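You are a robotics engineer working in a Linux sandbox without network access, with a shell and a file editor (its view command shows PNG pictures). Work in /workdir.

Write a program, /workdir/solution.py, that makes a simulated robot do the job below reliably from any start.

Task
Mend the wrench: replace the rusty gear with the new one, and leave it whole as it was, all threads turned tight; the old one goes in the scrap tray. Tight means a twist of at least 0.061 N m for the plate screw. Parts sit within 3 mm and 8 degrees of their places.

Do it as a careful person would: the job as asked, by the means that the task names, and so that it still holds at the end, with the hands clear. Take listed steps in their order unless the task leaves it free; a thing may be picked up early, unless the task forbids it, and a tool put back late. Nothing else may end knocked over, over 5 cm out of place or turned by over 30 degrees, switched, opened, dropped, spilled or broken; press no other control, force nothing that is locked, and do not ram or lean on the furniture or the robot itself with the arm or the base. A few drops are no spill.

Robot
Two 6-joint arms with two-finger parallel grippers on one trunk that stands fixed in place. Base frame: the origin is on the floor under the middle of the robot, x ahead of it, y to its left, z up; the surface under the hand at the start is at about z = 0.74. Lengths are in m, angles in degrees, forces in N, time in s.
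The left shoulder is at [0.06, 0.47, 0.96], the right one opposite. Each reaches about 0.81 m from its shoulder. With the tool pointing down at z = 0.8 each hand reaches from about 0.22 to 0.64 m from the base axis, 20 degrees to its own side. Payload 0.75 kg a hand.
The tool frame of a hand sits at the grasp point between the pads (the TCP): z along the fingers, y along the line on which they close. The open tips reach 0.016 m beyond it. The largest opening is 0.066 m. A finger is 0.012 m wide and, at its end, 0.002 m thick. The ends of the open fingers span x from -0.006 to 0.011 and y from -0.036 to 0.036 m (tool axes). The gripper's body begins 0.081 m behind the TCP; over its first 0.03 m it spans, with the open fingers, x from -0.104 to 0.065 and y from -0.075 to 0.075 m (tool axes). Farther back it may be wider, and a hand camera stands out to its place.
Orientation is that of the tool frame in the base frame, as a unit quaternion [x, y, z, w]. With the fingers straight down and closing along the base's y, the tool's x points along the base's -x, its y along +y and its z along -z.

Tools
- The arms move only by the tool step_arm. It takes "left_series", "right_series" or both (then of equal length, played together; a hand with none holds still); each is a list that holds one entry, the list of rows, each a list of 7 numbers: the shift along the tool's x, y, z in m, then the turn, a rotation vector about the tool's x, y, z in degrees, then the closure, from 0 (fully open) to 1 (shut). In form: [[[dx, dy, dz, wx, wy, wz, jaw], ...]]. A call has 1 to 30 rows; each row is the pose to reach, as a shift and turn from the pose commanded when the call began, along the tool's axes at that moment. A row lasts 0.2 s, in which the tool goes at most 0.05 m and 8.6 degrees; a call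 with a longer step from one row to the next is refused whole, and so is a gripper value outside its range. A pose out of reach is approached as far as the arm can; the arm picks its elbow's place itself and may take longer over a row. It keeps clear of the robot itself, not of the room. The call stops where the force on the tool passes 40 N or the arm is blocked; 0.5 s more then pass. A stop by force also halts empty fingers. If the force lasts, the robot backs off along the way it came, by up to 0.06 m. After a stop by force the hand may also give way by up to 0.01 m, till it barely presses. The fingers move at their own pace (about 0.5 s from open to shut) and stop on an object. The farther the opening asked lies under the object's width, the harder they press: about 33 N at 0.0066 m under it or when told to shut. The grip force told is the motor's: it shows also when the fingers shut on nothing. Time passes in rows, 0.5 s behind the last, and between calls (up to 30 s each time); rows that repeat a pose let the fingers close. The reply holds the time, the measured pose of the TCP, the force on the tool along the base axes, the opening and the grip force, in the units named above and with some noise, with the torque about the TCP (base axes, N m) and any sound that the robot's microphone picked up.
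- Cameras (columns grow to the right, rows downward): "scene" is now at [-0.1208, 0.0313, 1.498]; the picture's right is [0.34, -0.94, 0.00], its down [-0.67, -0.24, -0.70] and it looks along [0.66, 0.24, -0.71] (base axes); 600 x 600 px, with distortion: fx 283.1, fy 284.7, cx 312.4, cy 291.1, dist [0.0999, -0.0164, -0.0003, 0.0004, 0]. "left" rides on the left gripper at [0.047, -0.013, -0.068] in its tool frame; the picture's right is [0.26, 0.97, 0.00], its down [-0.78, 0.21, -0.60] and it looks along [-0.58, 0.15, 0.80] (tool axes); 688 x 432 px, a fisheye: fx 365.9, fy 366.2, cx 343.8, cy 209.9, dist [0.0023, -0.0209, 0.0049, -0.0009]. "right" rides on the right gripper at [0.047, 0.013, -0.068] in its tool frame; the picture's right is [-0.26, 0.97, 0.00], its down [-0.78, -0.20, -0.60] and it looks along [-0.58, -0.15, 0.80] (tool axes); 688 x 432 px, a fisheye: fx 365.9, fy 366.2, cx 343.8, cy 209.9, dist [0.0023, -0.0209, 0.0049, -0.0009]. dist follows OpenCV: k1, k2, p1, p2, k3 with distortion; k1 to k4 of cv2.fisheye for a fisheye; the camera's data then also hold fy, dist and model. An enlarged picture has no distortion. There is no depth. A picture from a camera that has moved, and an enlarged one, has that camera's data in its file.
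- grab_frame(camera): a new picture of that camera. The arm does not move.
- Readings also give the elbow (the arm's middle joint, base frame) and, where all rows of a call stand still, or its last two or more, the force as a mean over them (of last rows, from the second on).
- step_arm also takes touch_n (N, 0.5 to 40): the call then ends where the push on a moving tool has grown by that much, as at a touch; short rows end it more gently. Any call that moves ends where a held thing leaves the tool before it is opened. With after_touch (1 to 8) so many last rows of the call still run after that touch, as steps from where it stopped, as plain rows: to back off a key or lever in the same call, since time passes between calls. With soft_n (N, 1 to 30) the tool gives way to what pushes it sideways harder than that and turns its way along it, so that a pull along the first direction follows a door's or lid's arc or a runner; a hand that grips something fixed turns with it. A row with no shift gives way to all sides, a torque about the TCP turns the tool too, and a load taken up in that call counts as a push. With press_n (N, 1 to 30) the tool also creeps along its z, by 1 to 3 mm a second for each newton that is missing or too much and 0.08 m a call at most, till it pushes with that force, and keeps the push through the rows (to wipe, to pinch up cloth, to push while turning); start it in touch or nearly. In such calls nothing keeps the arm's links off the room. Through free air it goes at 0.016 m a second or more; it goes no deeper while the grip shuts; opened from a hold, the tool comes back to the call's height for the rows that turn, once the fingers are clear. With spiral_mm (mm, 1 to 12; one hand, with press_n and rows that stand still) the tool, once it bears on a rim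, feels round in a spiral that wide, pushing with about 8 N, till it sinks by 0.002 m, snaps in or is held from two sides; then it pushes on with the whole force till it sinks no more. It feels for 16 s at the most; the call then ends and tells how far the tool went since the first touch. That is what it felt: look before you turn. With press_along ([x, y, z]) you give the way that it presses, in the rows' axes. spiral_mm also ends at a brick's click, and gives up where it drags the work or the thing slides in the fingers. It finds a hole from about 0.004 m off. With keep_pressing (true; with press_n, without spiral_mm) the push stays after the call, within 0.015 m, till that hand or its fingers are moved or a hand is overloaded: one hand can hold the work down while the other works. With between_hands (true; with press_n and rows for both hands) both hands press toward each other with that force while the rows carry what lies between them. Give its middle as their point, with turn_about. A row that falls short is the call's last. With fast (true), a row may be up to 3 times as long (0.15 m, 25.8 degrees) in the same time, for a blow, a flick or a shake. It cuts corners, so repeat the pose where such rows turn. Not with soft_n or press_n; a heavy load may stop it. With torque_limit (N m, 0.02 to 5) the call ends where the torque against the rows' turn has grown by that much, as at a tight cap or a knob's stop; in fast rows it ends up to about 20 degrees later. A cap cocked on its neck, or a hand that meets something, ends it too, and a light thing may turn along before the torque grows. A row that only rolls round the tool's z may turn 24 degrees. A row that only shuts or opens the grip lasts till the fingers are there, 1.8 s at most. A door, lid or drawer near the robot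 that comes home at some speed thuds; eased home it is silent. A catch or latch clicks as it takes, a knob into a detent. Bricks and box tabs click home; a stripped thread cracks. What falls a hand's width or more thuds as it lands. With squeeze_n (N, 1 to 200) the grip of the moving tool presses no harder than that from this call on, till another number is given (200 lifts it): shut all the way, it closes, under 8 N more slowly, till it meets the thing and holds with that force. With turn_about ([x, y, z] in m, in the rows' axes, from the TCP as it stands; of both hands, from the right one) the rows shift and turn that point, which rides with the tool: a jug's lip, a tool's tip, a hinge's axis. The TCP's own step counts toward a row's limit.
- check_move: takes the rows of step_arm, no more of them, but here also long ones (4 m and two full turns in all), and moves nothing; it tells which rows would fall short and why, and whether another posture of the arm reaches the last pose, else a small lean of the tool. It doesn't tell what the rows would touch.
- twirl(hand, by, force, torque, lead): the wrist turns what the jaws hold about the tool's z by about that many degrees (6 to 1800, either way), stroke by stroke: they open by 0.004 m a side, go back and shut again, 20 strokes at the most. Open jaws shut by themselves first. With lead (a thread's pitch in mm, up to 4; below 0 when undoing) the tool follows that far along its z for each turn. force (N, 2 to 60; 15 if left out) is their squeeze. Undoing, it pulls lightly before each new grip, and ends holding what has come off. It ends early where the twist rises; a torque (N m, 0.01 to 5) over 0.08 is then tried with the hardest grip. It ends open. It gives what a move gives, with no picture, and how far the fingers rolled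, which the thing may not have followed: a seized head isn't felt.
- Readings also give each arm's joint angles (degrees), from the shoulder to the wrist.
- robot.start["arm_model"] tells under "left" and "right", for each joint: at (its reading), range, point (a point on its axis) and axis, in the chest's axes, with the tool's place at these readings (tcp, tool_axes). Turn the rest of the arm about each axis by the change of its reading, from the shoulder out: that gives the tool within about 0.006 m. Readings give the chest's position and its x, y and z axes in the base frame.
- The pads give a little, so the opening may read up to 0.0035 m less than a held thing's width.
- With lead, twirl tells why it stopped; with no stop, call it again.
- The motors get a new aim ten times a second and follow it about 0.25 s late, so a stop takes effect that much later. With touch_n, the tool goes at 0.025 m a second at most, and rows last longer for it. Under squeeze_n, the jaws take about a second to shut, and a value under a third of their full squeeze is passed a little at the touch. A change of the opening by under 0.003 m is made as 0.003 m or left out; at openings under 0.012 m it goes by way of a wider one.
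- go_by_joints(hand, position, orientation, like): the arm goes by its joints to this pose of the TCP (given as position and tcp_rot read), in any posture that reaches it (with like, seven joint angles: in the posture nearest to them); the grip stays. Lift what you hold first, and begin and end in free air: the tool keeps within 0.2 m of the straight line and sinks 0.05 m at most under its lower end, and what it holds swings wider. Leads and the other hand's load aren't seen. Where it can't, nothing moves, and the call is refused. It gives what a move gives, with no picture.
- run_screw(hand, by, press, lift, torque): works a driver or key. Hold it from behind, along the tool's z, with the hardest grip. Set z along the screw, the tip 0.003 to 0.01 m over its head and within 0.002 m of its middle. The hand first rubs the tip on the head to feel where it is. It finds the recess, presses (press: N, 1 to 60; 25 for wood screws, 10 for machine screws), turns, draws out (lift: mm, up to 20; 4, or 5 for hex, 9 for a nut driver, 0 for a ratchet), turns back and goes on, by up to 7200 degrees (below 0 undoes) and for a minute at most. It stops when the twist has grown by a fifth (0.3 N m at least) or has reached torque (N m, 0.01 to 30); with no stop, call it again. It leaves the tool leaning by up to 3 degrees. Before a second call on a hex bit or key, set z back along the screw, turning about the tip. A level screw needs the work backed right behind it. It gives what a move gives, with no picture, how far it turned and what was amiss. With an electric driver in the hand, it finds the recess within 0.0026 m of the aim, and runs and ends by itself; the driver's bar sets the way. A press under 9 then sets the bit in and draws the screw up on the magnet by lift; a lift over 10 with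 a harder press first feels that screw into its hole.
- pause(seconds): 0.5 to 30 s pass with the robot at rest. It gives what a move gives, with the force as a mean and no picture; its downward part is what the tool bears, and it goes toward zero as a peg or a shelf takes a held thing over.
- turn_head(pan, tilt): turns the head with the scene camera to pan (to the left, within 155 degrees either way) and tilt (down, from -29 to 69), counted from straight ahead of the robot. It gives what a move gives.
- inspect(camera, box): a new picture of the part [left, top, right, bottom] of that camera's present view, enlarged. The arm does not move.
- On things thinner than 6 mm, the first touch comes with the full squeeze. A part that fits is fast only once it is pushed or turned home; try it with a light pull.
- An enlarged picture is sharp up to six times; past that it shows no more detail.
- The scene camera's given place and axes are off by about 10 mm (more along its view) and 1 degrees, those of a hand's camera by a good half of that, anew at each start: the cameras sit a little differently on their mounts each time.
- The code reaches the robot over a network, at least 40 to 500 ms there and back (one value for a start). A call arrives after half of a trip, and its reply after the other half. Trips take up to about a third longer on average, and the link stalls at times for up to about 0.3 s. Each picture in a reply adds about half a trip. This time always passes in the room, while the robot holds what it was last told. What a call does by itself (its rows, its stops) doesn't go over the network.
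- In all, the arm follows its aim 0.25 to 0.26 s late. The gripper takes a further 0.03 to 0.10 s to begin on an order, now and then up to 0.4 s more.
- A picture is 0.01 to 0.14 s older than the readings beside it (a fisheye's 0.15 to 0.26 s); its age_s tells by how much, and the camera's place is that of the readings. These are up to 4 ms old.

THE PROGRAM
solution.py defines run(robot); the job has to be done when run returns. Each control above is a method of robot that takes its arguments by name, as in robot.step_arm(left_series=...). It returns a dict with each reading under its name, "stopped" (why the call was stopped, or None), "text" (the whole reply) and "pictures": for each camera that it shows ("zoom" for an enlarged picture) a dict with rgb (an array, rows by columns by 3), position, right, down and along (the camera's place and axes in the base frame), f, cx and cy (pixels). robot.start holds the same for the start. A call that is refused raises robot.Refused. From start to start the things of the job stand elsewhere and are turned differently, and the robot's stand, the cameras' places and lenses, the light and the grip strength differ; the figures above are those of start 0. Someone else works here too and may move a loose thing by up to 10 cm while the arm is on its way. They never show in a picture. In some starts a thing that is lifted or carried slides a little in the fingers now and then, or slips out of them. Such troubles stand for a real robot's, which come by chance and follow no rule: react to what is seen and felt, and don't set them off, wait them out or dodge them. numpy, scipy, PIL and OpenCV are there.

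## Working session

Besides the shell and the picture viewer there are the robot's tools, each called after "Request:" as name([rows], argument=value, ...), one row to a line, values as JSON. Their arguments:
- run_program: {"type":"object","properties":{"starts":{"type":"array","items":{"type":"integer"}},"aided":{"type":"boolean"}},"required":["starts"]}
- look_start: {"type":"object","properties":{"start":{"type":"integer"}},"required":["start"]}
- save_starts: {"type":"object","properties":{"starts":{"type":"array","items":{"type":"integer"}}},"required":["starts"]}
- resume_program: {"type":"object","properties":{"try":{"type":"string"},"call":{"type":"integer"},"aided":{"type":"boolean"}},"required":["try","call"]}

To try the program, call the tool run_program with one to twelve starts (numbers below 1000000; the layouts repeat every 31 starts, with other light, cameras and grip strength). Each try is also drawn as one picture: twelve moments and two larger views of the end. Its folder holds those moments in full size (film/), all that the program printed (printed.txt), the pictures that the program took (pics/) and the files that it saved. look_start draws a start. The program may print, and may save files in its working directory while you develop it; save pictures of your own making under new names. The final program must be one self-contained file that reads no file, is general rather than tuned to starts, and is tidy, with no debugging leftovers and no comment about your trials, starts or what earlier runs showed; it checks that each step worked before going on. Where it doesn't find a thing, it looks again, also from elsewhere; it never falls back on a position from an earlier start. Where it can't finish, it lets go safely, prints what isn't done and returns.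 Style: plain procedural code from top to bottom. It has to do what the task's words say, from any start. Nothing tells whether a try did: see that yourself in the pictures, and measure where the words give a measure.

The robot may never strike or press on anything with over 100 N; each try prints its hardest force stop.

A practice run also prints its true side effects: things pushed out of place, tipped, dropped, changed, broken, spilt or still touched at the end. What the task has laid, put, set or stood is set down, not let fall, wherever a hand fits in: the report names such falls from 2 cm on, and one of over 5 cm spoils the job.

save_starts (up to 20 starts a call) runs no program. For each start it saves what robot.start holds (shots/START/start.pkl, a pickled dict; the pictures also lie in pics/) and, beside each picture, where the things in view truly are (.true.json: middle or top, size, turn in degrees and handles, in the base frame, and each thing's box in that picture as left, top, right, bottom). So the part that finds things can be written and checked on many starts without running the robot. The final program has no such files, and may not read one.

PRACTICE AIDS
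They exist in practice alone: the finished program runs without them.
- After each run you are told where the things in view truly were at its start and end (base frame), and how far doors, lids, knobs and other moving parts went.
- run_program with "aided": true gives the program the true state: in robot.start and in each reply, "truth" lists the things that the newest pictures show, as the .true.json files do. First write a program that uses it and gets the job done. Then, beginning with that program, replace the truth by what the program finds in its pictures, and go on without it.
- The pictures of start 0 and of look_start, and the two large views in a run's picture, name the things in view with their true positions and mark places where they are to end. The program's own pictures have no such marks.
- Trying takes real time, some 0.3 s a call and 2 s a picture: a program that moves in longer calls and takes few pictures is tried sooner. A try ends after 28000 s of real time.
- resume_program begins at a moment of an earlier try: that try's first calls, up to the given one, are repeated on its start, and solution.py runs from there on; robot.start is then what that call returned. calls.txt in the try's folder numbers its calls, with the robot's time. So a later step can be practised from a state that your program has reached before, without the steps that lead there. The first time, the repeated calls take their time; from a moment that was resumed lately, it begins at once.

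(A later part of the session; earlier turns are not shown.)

Request:
run_program(starts=[35,37,39,40])

```text
start 35: the program ran to its end; ended at 2051 s after 1235 calls; force stops 0; side effects: none; picture: runs/032_start35/film.png
truly, at the start (base frame, m): gear middle [0.552, 0.105, 0.779], turned -72.0 degrees; ratchet cover plate middle [0.465, 0.07, 0.786], turned -90.0 degrees; plate screw middle [0.453, 0.038, 0.78], turned -90.0 degrees; red reversing lever middle [0.465, 0.05, 0.791], turned -90.0 degrees; rusty gear middle [0.465, 0.088, 0.785], turned -90.0 degrees; scrap tray top [0.54, 0.303, 0.756], turned -90.0 degrees; wrench body middle [0.465, -0.031, 0.766], turned -90.0 degrees; yellow t-handle hex key middle [0.52, -0.277, 0.811], turned -90.0 degrees; blue work board middle [0.5, 0.018, 0.767], turned -90.0 degrees; scrap tray middle [0.54, 0.303, 0.766], turned -90.0 degrees
truly, at the end (base frame, m): ratchet pawl middle [0.465, 0.06, 0.776], turned -90.0 degrees; gear middle [0.465, 0.089, 0.785], turned -89.0 degrees; ratchet cover plate middle [0.465, 0.071, 0.786], turned -90.0 degrees; plate screw middle [0.452, 0.039, 0.78], turned 137.0 degrees; plate screw middle [0.476, 0.039, 0.78], turned 88.0 degrees; red reversing lever middle [0.456, 0.189, 0.758], turned -179.0 degrees; rusty gear middle [0.54, 0.303, 0.783], turned 0.0 degrees; scrap tray top [0.54, 0.304, 0.756], turned -90.0 degrees; wrench body middle [0.464, -0.03, 0.766], turned -90.0 degrees; blue work board middle [0.5, 0.019, 0.767], turned -90.0 degrees; scrap tray middle [0.54, 0.304, 0.766], turned -90.0 degrees; yellow t-handle hex key middle [0.52, -0.276, 0.811], turned -90.0 degrees; wrench leaflet middle [0.779, 0.105, 0.873],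 turned -90.0 degrees
FAILED in tight Unfinished('the near screw is not tight')

start 37: the program ran to its end; ended at 995 s after 612 calls; force stops 0; side effects: none; picture: runs/032_start37/film.png
truly, at the start (base frame, m): gear middle [0.543, 0.065, 0.779], turned -179.0 degrees; ratchet cover plate middle [0.465, 0.07, 0.786], turned -90.0 degrees; plate screw middle [0.453, 0.038, 0.78], turned -90.0 degrees; plate screw middle [0.477, 0.038, 0.78], turned -90.0 degrees; red reversing lever middle [0.465, 0.05, 0.791], turned -90.0 degrees; rusty gear middle [0.465, 0.088, 0.785], turned -90.0 degrees; scrap tray top [0.54, 0.303, 0.756], turned -90.0 degrees; wrench body middle [0.465, -0.031, 0.766], turned -90.0 degrees; yellow t-handle hex key middle [0.52, -0.277, 0.811], turned -90.0 degrees; scrap tray middle [0.54, 0.303, 0.766], turned -90.0 degrees; blue work board middle [0.5, 0.018, 0.767], turned -90.0 degrees
truly, at the end (base frame, m): ratchet pawl middle [0.465, 0.06, 0.776], turned -90.0 degrees; gear middle [0.465, 0.089, 0.785], turned -90.0 degrees; ratchet cover plate middle [0.465, 0.071, 0.786], turned -91.0 degrees; plate screw middle [0.451, 0.04, 0.785], turned -20.0 degrees; plate screw middle [0.477, 0.039, 0.785], turned -140.0 degrees; red reversing lever middle [0.456, 0.189, 0.758], turned -180.0 degrees; rusty gear middle [0.54, 0.304, 0.783], turned 0.0 degrees; scrap tray top [0.54, 0.304, 0.756], turned -90.0 degrees; wrench body middle [0.465, -0.03, 0.766], turned -90.0 degrees; blue work board middle [0.5, 0.019, 0.767], turned -90.0 degrees; scrap tray middle [0.54, 0.304, 0.766], turned -90.0 degrees; yellow t-handle hex key middle [0.52, -0.276, 0.811], turned -90.0 degrees; wrench leaflet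 middle [0.775, -0.034, 0.873], turned -91.0 degrees
FAILED in tight Unfinished('the near screw is not in its hole')

start 39: the program ran to its end; ended at 1800 s after 969 calls; force stops 0; side effects: none; picture: runs/032_start39/film.png
truly, at the start (base frame, m): gear middle [0.277, 0.077, 0.779], turned -113.0 degrees; ratchet cover plate middle [0.365, 0.07, 0.786], turned -90.0 degrees; plate screw middle [0.353, 0.038, 0.78], turned -90.0 degrees; plate screw middle [0.377, 0.038, 0.78], turned -90.0 degrees; red reversing lever middle [0.365, 0.05, 0.791], turned -90.0 degrees; rusty gear middle [0.365, 0.088, 0.785], turned -90.0 degrees; scrap tray top [0.44, 0.303, 0.756], turned -90.0 degrees; yellow t-handle hex key middle [0.42, -0.277, 0.811], turned -90.0 degrees; wrench body middle [0.365, -0.031, 0.766], turned -90.0 degrees; blue work board middle [0.4, 0.018, 0.767], turned -90.0 degrees; scrap tray middle [0.44, 0.303, 0.766], turned -90.0 degrees; wrench leaflet middle [0.726, 0.123, 0.873], turned -83.0 degrees
truly, at the end (base frame, m): ratchet pawl middle [0.364, 0.06, 0.776], turned -92.0 degrees; gear middle [0.365, 0.088, 0.785], turned -90.0 degrees; ratchet cover plate middle [0.365, 0.07, 0.786], turned -91.0 degrees; plate screw middle [0.353, 0.039, 0.78], turned 127.0 degrees; plate screw middle [0.377, 0.039, 0.78], turned 100.0 degrees; red reversing lever middle [0.356, 0.188, 0.758], turned 179.0 degrees; rusty gear middle [0.44, 0.303, 0.783], turned 0.0 degrees; scrap tray top [0.44, 0.303, 0.756], turned -90.0 degrees; wrench body middle [0.364, -0.03, 0.766], turned -90.0 degrees; blue work board middle [0.4, 0.019, 0.767], turned -90.0 degrees; yellow t-handle hex key middle [0.42, -0.276, 0.811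], turned -90.0 degrees; scrap tray middle [0.44, 0.303, 0.766], turned -90.0 degrees; wrench leaflet middle [0.726, 0.123, 0.873], turned -83.0 degrees
FAILED in tight Unfinished('the near screw is not tight')

start 40: the program ran to its end; ended at 1459 s after 964 calls; force stops 1, the hardest at 40 N; side effects: none; picture: runs/032_start40/film.png
truly, at the start (base frame, m): gear middle [0.327, 0.16, 0.779], turned -102.0 degrees; ratchet cover plate middle [0.415, 0.07, 0.786], turned -90.0 degrees; plate screw middle [0.403, 0.038, 0.78], turned -90.0 degrees; plate screw middle [0.427, 0.038, 0.78], turned -90.0 degrees; red reversing lever middle [0.415, 0.05, 0.791], turned -90.0 degrees; rusty gear middle [0.415, 0.088, 0.785], turned -90.0 degrees; scrap tray top [0.49, 0.303, 0.756], turned -90.0 degrees; wrench body middle [0.415, -0.031, 0.766], turned -90.0 degrees; blue work board middle [0.45, 0.018, 0.767], turned -90.0 degrees; yellow t-handle hex key middle [0.47, -0.277, 0.811], turned -90.0 degrees; scrap tray middle [0.49, 0.303, 0.766], turned -90.0 degrees; wrench leaflet middle [0.767, 0.056, 0.873], turned -81.0 degrees
truly, at the end (base frame, m): ratchet pawl middle [0.415, 0.059, 0.776], turned -90.0 degrees; gear middle [0.415, 0.088, 0.785], turned -89.0 degrees; ratchet cover plate middle [0.415, 0.069, 0.786], turned -90.0 degrees; plate screw middle [0.403, 0.038, 0.78], turned 164.0 degrees; plate screw middle [0.427, 0.038, 0.78], turned -136.0 degrees; red reversing lever middle [0.415, 0.05, 0.791], turned -89.0 degrees; rusty gear middle [0.491, 0.301, 0.783], turned 0.0 degrees; scrap tray top [0.491, 0.303, 0.756], turned -90.0 degrees; yellow t-handle hex key middle [0.47, -0.277, 0.811], turned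 -90.0 degrees; scrap tray middle [0.491, 0.303, 0.766], turned -90.0 degrees
```

```bash
cd /workdir; for s in 35 39 40; do echo == $s; sed -n '/===== covered/,$p' runs/032_start$s/log.txt | grep "<< stroke\|drive_home\|identify .* screw\|>> stand_up" | cut -c1-140 | sed 's/<< stroke //' | tr '\n' ' ' | sed 's/\(0\.[0-9][0-9][0-9]\)[0-9]*/\1/g' | fold -w 4000 | head -3; echo; done; grep -n "force on the tool passed" runs/032*/log.txt | cut -c1-200
```

```text
== 35
[562] identify near screw True 34 guesses 3.6s [2 1 0 3] [ 45.  25.  20. -14.] [-12.01 -49.96   8.66  -0.6   -1.84   0.41] 69%/155 [562] identify far screw True 34 guesses 3.5s [2 1 0 9] [58. 55.  0. -7.] [ 12.   -49.86   8.63   0.18   0.6    0.11] 76%/160 [562] >> drive_home near screw  [572] 0.09 [585] 0.14 [595] 0.16 [603] 0.14 [610] 0.07 [621] 0.14 [631] 0.11 [645] 0.13 [653] inf [664] << drive_home 0 [664] >> drive_home far screw  [678] 0.13 [686] 0.13 [697] 0.11 [707] 0.11 [720] 0.13 [728] 0.13 [738] 0.07 [749] 0.14 [759] inf [767] 0.1 [775] inf [788] << drive_home 0 [798] identify near screw True 34 guesses 3.2s [0 1 2 8] [ 44.  43. -10. -13.] [-12.45 -49.65   4.15   0.69  -0.66   0.85] 68%/155 [798] identify far screw True 34 guesses 3.4s [ 0  1  2 17] [ 59.  54. -12. -12.] [ 11.53 -49.61   4.06  -0.33   0.93  -0.89] 76%/161 [798] >> drive_home near screw  [810] inf [817] inf [833] 0.16 [844] 0.15 [854] 0.16 [866] 0.19 [875] 0.09 [875] << drive_home 0.048 [875] >> drive_home far screw  [886] << drive_home 0 [896] identify near screw True 34 guesses 3.1s [0 1 2 8] [ 47.  13.  -9. -21.] [-12.5  -49.7    4.16  -0.73   0.72   0.38] 70%/154 [896] identify far screw True 34 guesses 3.4s [1 0 2 9] [ 59.  58. -12. -15.] [ 11.49 -49.63   4.26   0.87   0.86   0.48] 78%/155 [896] >> drive_home near screw  [904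] inf [912] inf [932] 0.18 [940] 0.2 [953] 0.18 [961] 0.1 [961] << drive_home 0.064 [961] >> drive_home far screw  [971] 0.14 [981] inf [993] inf [1009] 0.23 [1017] 0.2 [1017] << drive_home 0.098 [1026] identify near screw True 34 guesses 3.0s [0 1 2 4] [ 49.  12.  -9. -11.] [-12.55 -49.67   4.06  -0.91   0.76   0.35] 71%/157 [1026] identify far screw True 34 guesses 3.1s [1 0 2 9] [ 53.  49.  -8. -12.] [ 11.48 -49.61   4.16   0.79   0.12   1.2 ] 73%/156 [1026] >> drive_home near screw  [1035] inf [1050] << drive_home 0 [1060] identify near screw True 34 guesses 3.0s [1 0 2 3] [ 41.  36. -11. -22.] [-12.49 -49.57   4.02  -0.47   0.59   0.21] 66%/154 [1060] identify far screw True 34 guesses 2.9s [ 1  0  2 17] [ 52.  51. -15. -16.] [ 11.48 -49.49   4.14   0.38   0.97  -0.3 ] 73%/157 [1060] >> drive_home near screw  [1070] inf [1079] 0.16 [1088] inf [1098] inf [1116] 0.14 [1127] 0.11 [1138] 0.11 [1146] 0.13 [1156] 0.11 [1166] 0.09 [1166] << drive_home 0.033 [1175] identify near screw True 34 guesses 2.8s [1 0 2 4] [51. 50. -3. -9.] [-12.54 -49.5    3.94  -0.56   1.32   0.84] 72%/156 [1175] identify far screw True 34 guesses 2.8s [ 1  0  2 17] [ 60.  56.  -6. -12.] [ 11.52 -49.45   4.04  -0.24   1.    -0.59] 77%/159 [1175] >> drive_home near screw  [1182] inf [1190] 0.2 [1199] inf [1207] inf [1224] 0.08 [1224] << drive_home -0.028 [1233] identify near screw True 34 guesses 2.7s [0 1 2 8] [ 46.  18.  -3. -22.] [-12.52 -49.47   3.79  -0.66   0.2    0.28] 69%/155 [1233] identify far screw True 34 guesses 2.7s [0 1 2 9] [ 63.  59.  -7. -10.] [ 11.54 -49.42   3.87   0.51   0.66  -0.15] 79%/159 
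== 39
[504] identify near screw True 34 guesses 3.4s [10  0 20 19] [ 54.  -4.  -6. -14.] [-10.1  -54.59   9.94  31.71  12.55   0.68] 71%/171 [504] identify far screw True 34 guesses 3.5s [1 2 3 0] [62. 62. 17.  9.] [ 12.24 -49.91   8.84  -0.6    0.79   0.72] 78%/162 [504] >> stand_up near screw  [523] identify near screw True 34 guesses 3.4s [2 1 0 9] [61. 48. 11.  5.] [-11.74 -50.13   8.78  -0.12  -0.24   0.3 ] 79%/154 [523] identify far screw True 34 guesses 3.3s [1 2 3 0] [60. 58. 13.  2.] [ 12.43 -49.96   8.7   -1.    -2.    -0.16] 77%/159 [523] >> drive_home near screw  [533] 0.15 [543] 0.08 [551] 0.09 [561] 0.09 [570] 0.14 [578] 0.08 [589] 0.11 [597] inf [607] 0.11 [616] inf [626] << drive_home 0 [626] >> drive_home far screw  [637] 0.08 [647] 0.09 [656] 0.15 [665] 0.16 [675] 0.04 [685] 0.17 [694] 0.1 [704] 0.16 [711] 0.06 [721] << drive_home 0 [731] identify near screw True 34 guesses 3.5s [0 1 2 8] [ 46.  45. -12. -19.] [-11.57 -49.85   4.01  -2.67   1.09   0.05] 69%/157 [731] identify far screw True 34 guesses 3.4s [ 1  0 17  2] [ 58.  50. -12. -13.] [ 12.5  -49.41   3.99  -0.84   0.49   0.95] 76%/156 [731] >> drive_home near screw  [739] inf [747] << drive_home 0 [747] >> drive_home far screw  [758] 0.08 [765] inf [773] inf [790] 0.23 [802] 0.18 [811] 0.22 [811] << drive_home 0.114 [820] identify near screw True 34 guesses 3.7s [0 1 2 8] [ 53.  48.  -4. -14.] [-11.61 -49.84   4.06  -2.37   1.66  -0.03] 73%/160 [820] identify far screw True 34 guesses 3.3s [0 1 2 8] [ 61.  53. -13. -21.] [ 12.67 -49.32   3.88   0.4   -2.8    0.67] 78%/157 [820] >> drive_home near screw  [830] inf [842] << drive_home 0 [852] identify near screw True 34 guesses 3.5s [0 1 2 8] [ 56.  53.  -6. -12.] [-11.57 -49.74   4.    -0.75   0.58   0.09] 75%/157 [852] identify far screw True 34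 guesses 3.6s [1 0 2 8] [ 53.  52.  -9. -18.] [ 12.37 -49.46   4.09  -1.25   1.77  -0.39] 73%/156 [852] >> drive_home near screw  [861] inf [874] << drive_home 0 [884] identify near screw True 34 guesses 3.6s [0 1 2 8] [ 52.  47.  -7. -17.] [-11.58 -49.79   3.99  -1.88   0.91   0.6 ] 72%/161 [884] identify far screw True 34 guesses 3.4s [ 1  0 17  2] [ 55.  55.  -8. -14.] [ 12.39 -49.46   4.1   -1.94   1.74  -0.43] 74%/159 [884] >> drive_home near screw  [894] inf [903] inf [920] 0.13 [930] 0.06 [930] << drive_home 0 [939] identify near screw True 34 guesses 3.2s [0 1 2 8] [ 57.  49.  -1. -10.] [-11.62 -49.7    3.99  -1.53   1.74   0.66] 76%/157 [939] identify far screw True 34 guesses 3.2s [1 0 8 2] [ 60.  56. -12. -14.] [ 12.39 -49.39   4.06  -2.14   1.82  -0.1 ] 78%/157 [939] >> drive_home near screw  [949] 0.18 [957] << drive_home 0 [967] identify near screw True 34 guesses 3.0s [1 0 2 3] [ 54.  52. -16. -16.] [-11.65 -49.8    4.19  -2.44   1.82   0.42] 73%/162 [967] identify far screw True 34 guesses 3.2s [ 1  0 17  8] [ 64.  57. -12. -16.] [ 12.5  -49.4    4.06  -1.25   0.59   0.19] 80%/160 
== 40
[603] identify near screw True 34 guesses 3.6s [2 1 3 0] [59. 16. 15.  3.] [-12.46 -49.14   8.9   -1.14  -0.5    0.17] 76%/164 [603] identify far screw True 34 guesses 3.4s [1 2 3 0] [51. 50. 13. -2.] [ 11.71 -49.01   8.84  -0.03  -2.13   0.75] 71%/161 [603] >> drive_home near screw  [614] 0.07 [628] 0.08 [635] 0.17 [646] 0.08 [655] 0.11 [664] inf [677] 0.14 [685] 0.13 [695] inf [705] inf [722] 0.23 [730] 0.17 [743] 0.19 [753] 0.21 [753] << drive_home 0.102 [753] >> drive_home far screw  [763] 0.11 [775] 0.13 [785] 0.13 [793] 0.1 [804] 0.1 [811] 0.13 [822] 0.13 [833] 0.07 [842] inf [849] inf [864] 0.18 [875] 0.2 [883] 0.17 [893] 0.15 [903] 0.22 [903] << drive_home 0.1 [912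] identify near screw True 34 guesses 3.6s [0 1 2 9] [ 48.  43.  -3. -27.] [-12.53 -49.13   4.14  -1.23   0.97   0.64] 70%/157 [912] identify far screw True 34 guesses 3.8s [0 1 2 3] [ 55.  48. -18. -25.] [ 11.88 -49.09   3.86  -0.47  -4.44  -0.26] 75%/157 
runs/032_start40/log.txt:405:[338] step_arm STOP stopped in row 3 (left hand): the force on the tool passed its limit at 40 N (the readings are from after the stop); the commanded pose is now the meas
```

```bash
cd /workdir; cat dev/strokes.py; python3 dev/strokes.py 032_start39 + | cut -c1-220
```

```text
import sys,re
L=open(f'/workdir/runs/{sys.argv[1]}/log.txt').read().split('\n')
sel=sys.argv[2] if len(sys.argv)>2 else ''
cur=None
for i,l in enumerate(L):
    m=re.match(r'\[(\d+)\] >> stroke (\w+) screw (\S+)',l)
    if m: cur=[int(m[1]),m[2],m[3]]; last=''; pre=''; fmax=0
    if cur:
        f=re.search(r' F \[(.*?)\]',l)
        if f: fmax=max(fmax,float(f[1].split(',')[2]))
        if ' steer ' in l: pre=re.search(r'miss (\[.*?\])',l)[1]
        if ' roll ' in l: last=l
        if '<< stroke' in l:
            n=int(l[1:l.index(']')]); z=re.search(r'tool \[(.*?)\]',last); T=re.search(r' T \[(.*?)\] w (\S+)',last); F=re.search(r' F \[(.*?)\]',last)
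            tr=L[i+1].split('truth')[1] if 'truth' in L[i+1] else ''
            tr=[t for t in tr.split(';') if t.strip() and (('(-' in t)==(cur[1]=='near'))]
            if sel=='' or (sel=='-')==(cur[2][0]=='-'):
                print(cur[0],n-cur[0],cur[1],cur[2],pre,'z',z and z[1].split()[2],'Fz',F and F[1].split(',')[2],'max',fmax,'Tz',T and T[1].split(',')[2],'w',T and T[2],l.split('stroke')[1][:26],*[t.replace('plate screw','') for t in tr])
            cur=None
    if 'identify' in l and 'screw' in l: print(l[:170])
[287] identify near screw True 34 guesses 3.3s [2 1 0 9] [53. 24. 14.  5.] [-12.3  -49.72   8.85  -0.91  -0.23   0.19] 73%/159
[287] identify far screw True 34 guesses 3.4s [1 2 0 8] [55. 54.  7.  5.] [ 12.06 -49.98   8.72  -0.94   0.6    0.16] 73%/161
[504] identify near screw True 34 guesses 3.4s [10  0 20 19] [ 54.  -4.  -6. -14.] [-10.1  -54.59   9.94  31.71  12.55   0.68] 71%/171
[504] identify far screw True 34 guesses 3.5s [1 2 3 0] [62. 62. 17.  9.] [ 12.24 -49.91   8.84  -0.6    0.79   0.72] 78%/162
[523] identify near screw True 34 guesses 3.4s [2 1 0 9] [61. 48. 11.  5.] [-11.74 -50.13   8.78  -0.12  -0.24   0.3 ] 79%/154
[523] identify far screw True 34 guesses 3.3s [1 2 3 0] [60. 58. 13.  2.] [ 12.43 -49.96   8.7   -1.    -2.    -0.16] 77%/159
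523 10 near 255 [-0.4  0.  -0. ] z 49.23 Fz  5.0 max 5.0 Tz  0.15 w 0.0073  0.15
533 10 near 255 [0.1 0.4 0.2] z 48.85 Fz  3.4 max 3.4 Tz  0.08 w 0.007  0.08
543 8 near 255 [-0.3 -0.3 -0.3] z 49.43 Fz  5.4 max 5.4 Tz  0.09 w 0.007  0.09
551 10 near 255 [ 0.7 -0.1  0.6] z 48.76 Fz  3.4 max 3.4 Tz  0.09 w 0.007  0.09
561 9 near 255 [ 0.5 -1.3  1.7] z 47.93 Fz  4.8 max 4.8 Tz  0.14 w 0.007  0.14
570 8 near 255 [ 0.5 -1.   0.2] z 49.16 Fz  4.1 max 4.1 Tz  0.08 w 0.0073  0.08
578 11 near 255 [ 0.3 -0.4  1.8] z 47.86 Fz  6.8 max 6.8 Tz  0.11 w 0.0073  0.11
589 8 near 255 [-0.1 -0.4  1.8] z 47.98 Fz  1.6 max 2.55 Tz  -0.11 w 0.007  inf
597 10 near 255 [-0.6  0.1 -0.2] z 49.88 Fz  4.6 max 4.6 Tz  0.11 w 0.007  0.11
607 9 near 255 [ 0.6 -0.7  0.4] z 49.93 Fz  1.7 max 2.34 Tz  -0.04 w 0.0065  inf
626 11 far 255 [-0.4  0.4  0.4] z 48.59 Fz  4.0 max 4.0 Tz  0.08 w 0.007  0.08
637 10 far 255 [ 0.8 -0.9  1.9] z 48.01 Fz  3.3 max 3.3 Tz  0.09 w 0.007  0.09
647 9 far 255 [ 0.8 -0.9  0.1] z 49.31 Fz  2.2 max 2.2 Tz  0.15 w 0.007  0.15
656 9 far 255 [-0.  -0.3  1.8] z 47.97 Fz  4.6 max 4.6 Tz  0.16 w 0.007  0.16
665 10 far 255 [-0.5 -0.3  0.5] z 48.46 Fz  4.6 max 4.6 Tz  0.04 w 0.007  0.04
675 10 far 255 [ 0.5 -0.6  0.8] z 48.39 Fz  5.4 max 5.4 Tz  0.17 w 0.0073  0.17
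685 9 far 255 [0.4 0.3 0.1] z 49.15 Fz  4.1 max 4.1 Tz  0.1 w 0.007  0.1
694 10 far 255 [-0.3 -0.2  1.3] z 48.08 Fz  5.9 max 5.9 Tz  0.16 w 0.007  0.16
704 7 far 255 [-0.6 -0.1 -0.2] z 49.91 Fz  3.4 max 3.4 Tz  0.06 w 0.0065  0.06
[731] identify near screw True 34 guesses 3.5s [0 1 2 8] [ 46.  45. -12. -19.] [-11.57 -49.85   4.01  -2.67   1.09   0.05] 69%/157
[731] identify far screw True 34 guesses 3.4s [ 1  0 17  2] [ 58.  50. -12. -13.] [ 12.5  -49.41   3.99  -0.84   0.49   0.95] 76%/156
731 8 near 255 [ 0.2 -0.4  0.1] z 50.03 Fz  0.7 max 3.32 Tz  -0.02 w 0.0068  inf
747 11 far 255 [ 0.6 -0.6  0.5] z 48.82 Fz  1.3 max 3.4 Tz  0.08 w 0.0068  0.08
758 7 far 255 [ 0.9  0.3 -0.2] z 50.05 Fz  1.6 max 1.78 Tz  -0.03 w 0.0065  inf
765 8 far 255 [0.7 0.3 0.3] z 49.83 Fz  -1.8 max 2.33 Tz  -0.05 w 0.0065  inf
781 9 far 80 [ 0.3 -0.5  0.8] z 50.13 Fz  0.6 max 2.87 Tz  0.23 w 0.007  0.23
790 12 far 80 [-0.   0.6 -0. ] z 50.28 Fz  3.5 max 3.5 Tz  0.18 w 0.007  0.18
802 9 far 80 [0.2 0.1 1.7] z 48.71 Fz  1.3 max 3.09 Tz  0.22 w 0.0073  0.22
[820] identify near screw True 34 guesses 3.7s [0 1 2 8] [ 53.  48.  -4. -14.] [-11.61 -49.84   4.06  -2.37   1.66  -0.03] 73%/160
[820] identify far screw True 34 guesses 3.3s [0 1 2 8] [ 61.  53. -13. -21.] [ 12.67 -49.32   3.88   0.4   -2.8    0.67] 78%/157
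820 10 near 255 [ 0.6 -0.1  0.7] z 49.18 Fz  1.1 max 2.66 Tz  -0.13 w 0.0068  inf
[852] identify near screw True 34 guesses 3.5s [0 1 2 8] [ 56.  53.  -6. -12.] [-11.57 -49.74   4.    -0.75   0.58   0.09] 75%/157
[852] identify far screw True 34 guesses 3.6s [1 0 2 8] [ 53.  52.  -9. -18.] [ 12.37 -49.46   4.09  -1.25   1.77  -0.39] 73%/156
852 9 near 255 [0.1 0.5 1.7] z 48.37 Fz  -1.9 max 3.0 Tz  -0.15 w 0.0068  inf
[884] identify near screw True 34 guesses 3.6s [0 1 2 8] [ 52.  47.  -7. -17.] [-11.58 -49.79   3.99  -1.88   0.91   0.6 ] 72%/161
[884] identify far screw True 34 guesses 3.4s [ 1  0 17  2] [ 55.  55.  -8. -14.] [ 12.39 -49.46   4.1   -1.94   1.74  -0.43] 74%/159
884 10 near 255 [0.5 0.4 1.6] z 48.27 Fz  0.3 max 2.62 Tz  -0.09 w 0.0073  inf
894 9 near 255 [ 0.5 -1.1  1.4] z 48.43 Fz  -0.6 max 2.96 Tz  -0.09 w 0.007  inf
912 8 near 80 [ 0.3  0.7 -0.4] z 50.71 Fz  1.9 max 2.84 Tz  0.13 w 0.0062  0.13
920 10 near 80 [ 0.7 -1.2  1.1] z 50.09 Fz  1.3 max 3.04 Tz  0.06 w 0.0062  0.06
[939] identify near screw True 34 guesses 3.2s [0 1 2 8] [ 57.  49.  -1. -10.] [-11.62 -49.7    3.99  -1.53   1.74   0.66] 76%/157
[939] identify far screw True 34 guesses 3.2s [1 0 8 2] [ 60.  56. -12. -14.] [ 12.39 -49.39   4.06  -2.14   1.82  -0.1 ] 78%/157
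939 10 near 255 [ 0.2 -0.5  1.1] z 48.1 Fz  2.8 max 3.05 Tz  0.18 w 0.0073  0.18
[967] identify near screw True 34 guesses 3.0s [1 0 2 3] [ 54.  52. -16. -16.] [-11.65 -49.8    4.19  -2.44   1.82   0.42] 73%/162
[967] identify far screw True 34 guesses 3.2s [ 1  0 17  8] [ 64.  57. -12. -16.] [ 12.5  -49.4    4.06  -1.25   0.59   0.19] 80%/160
```

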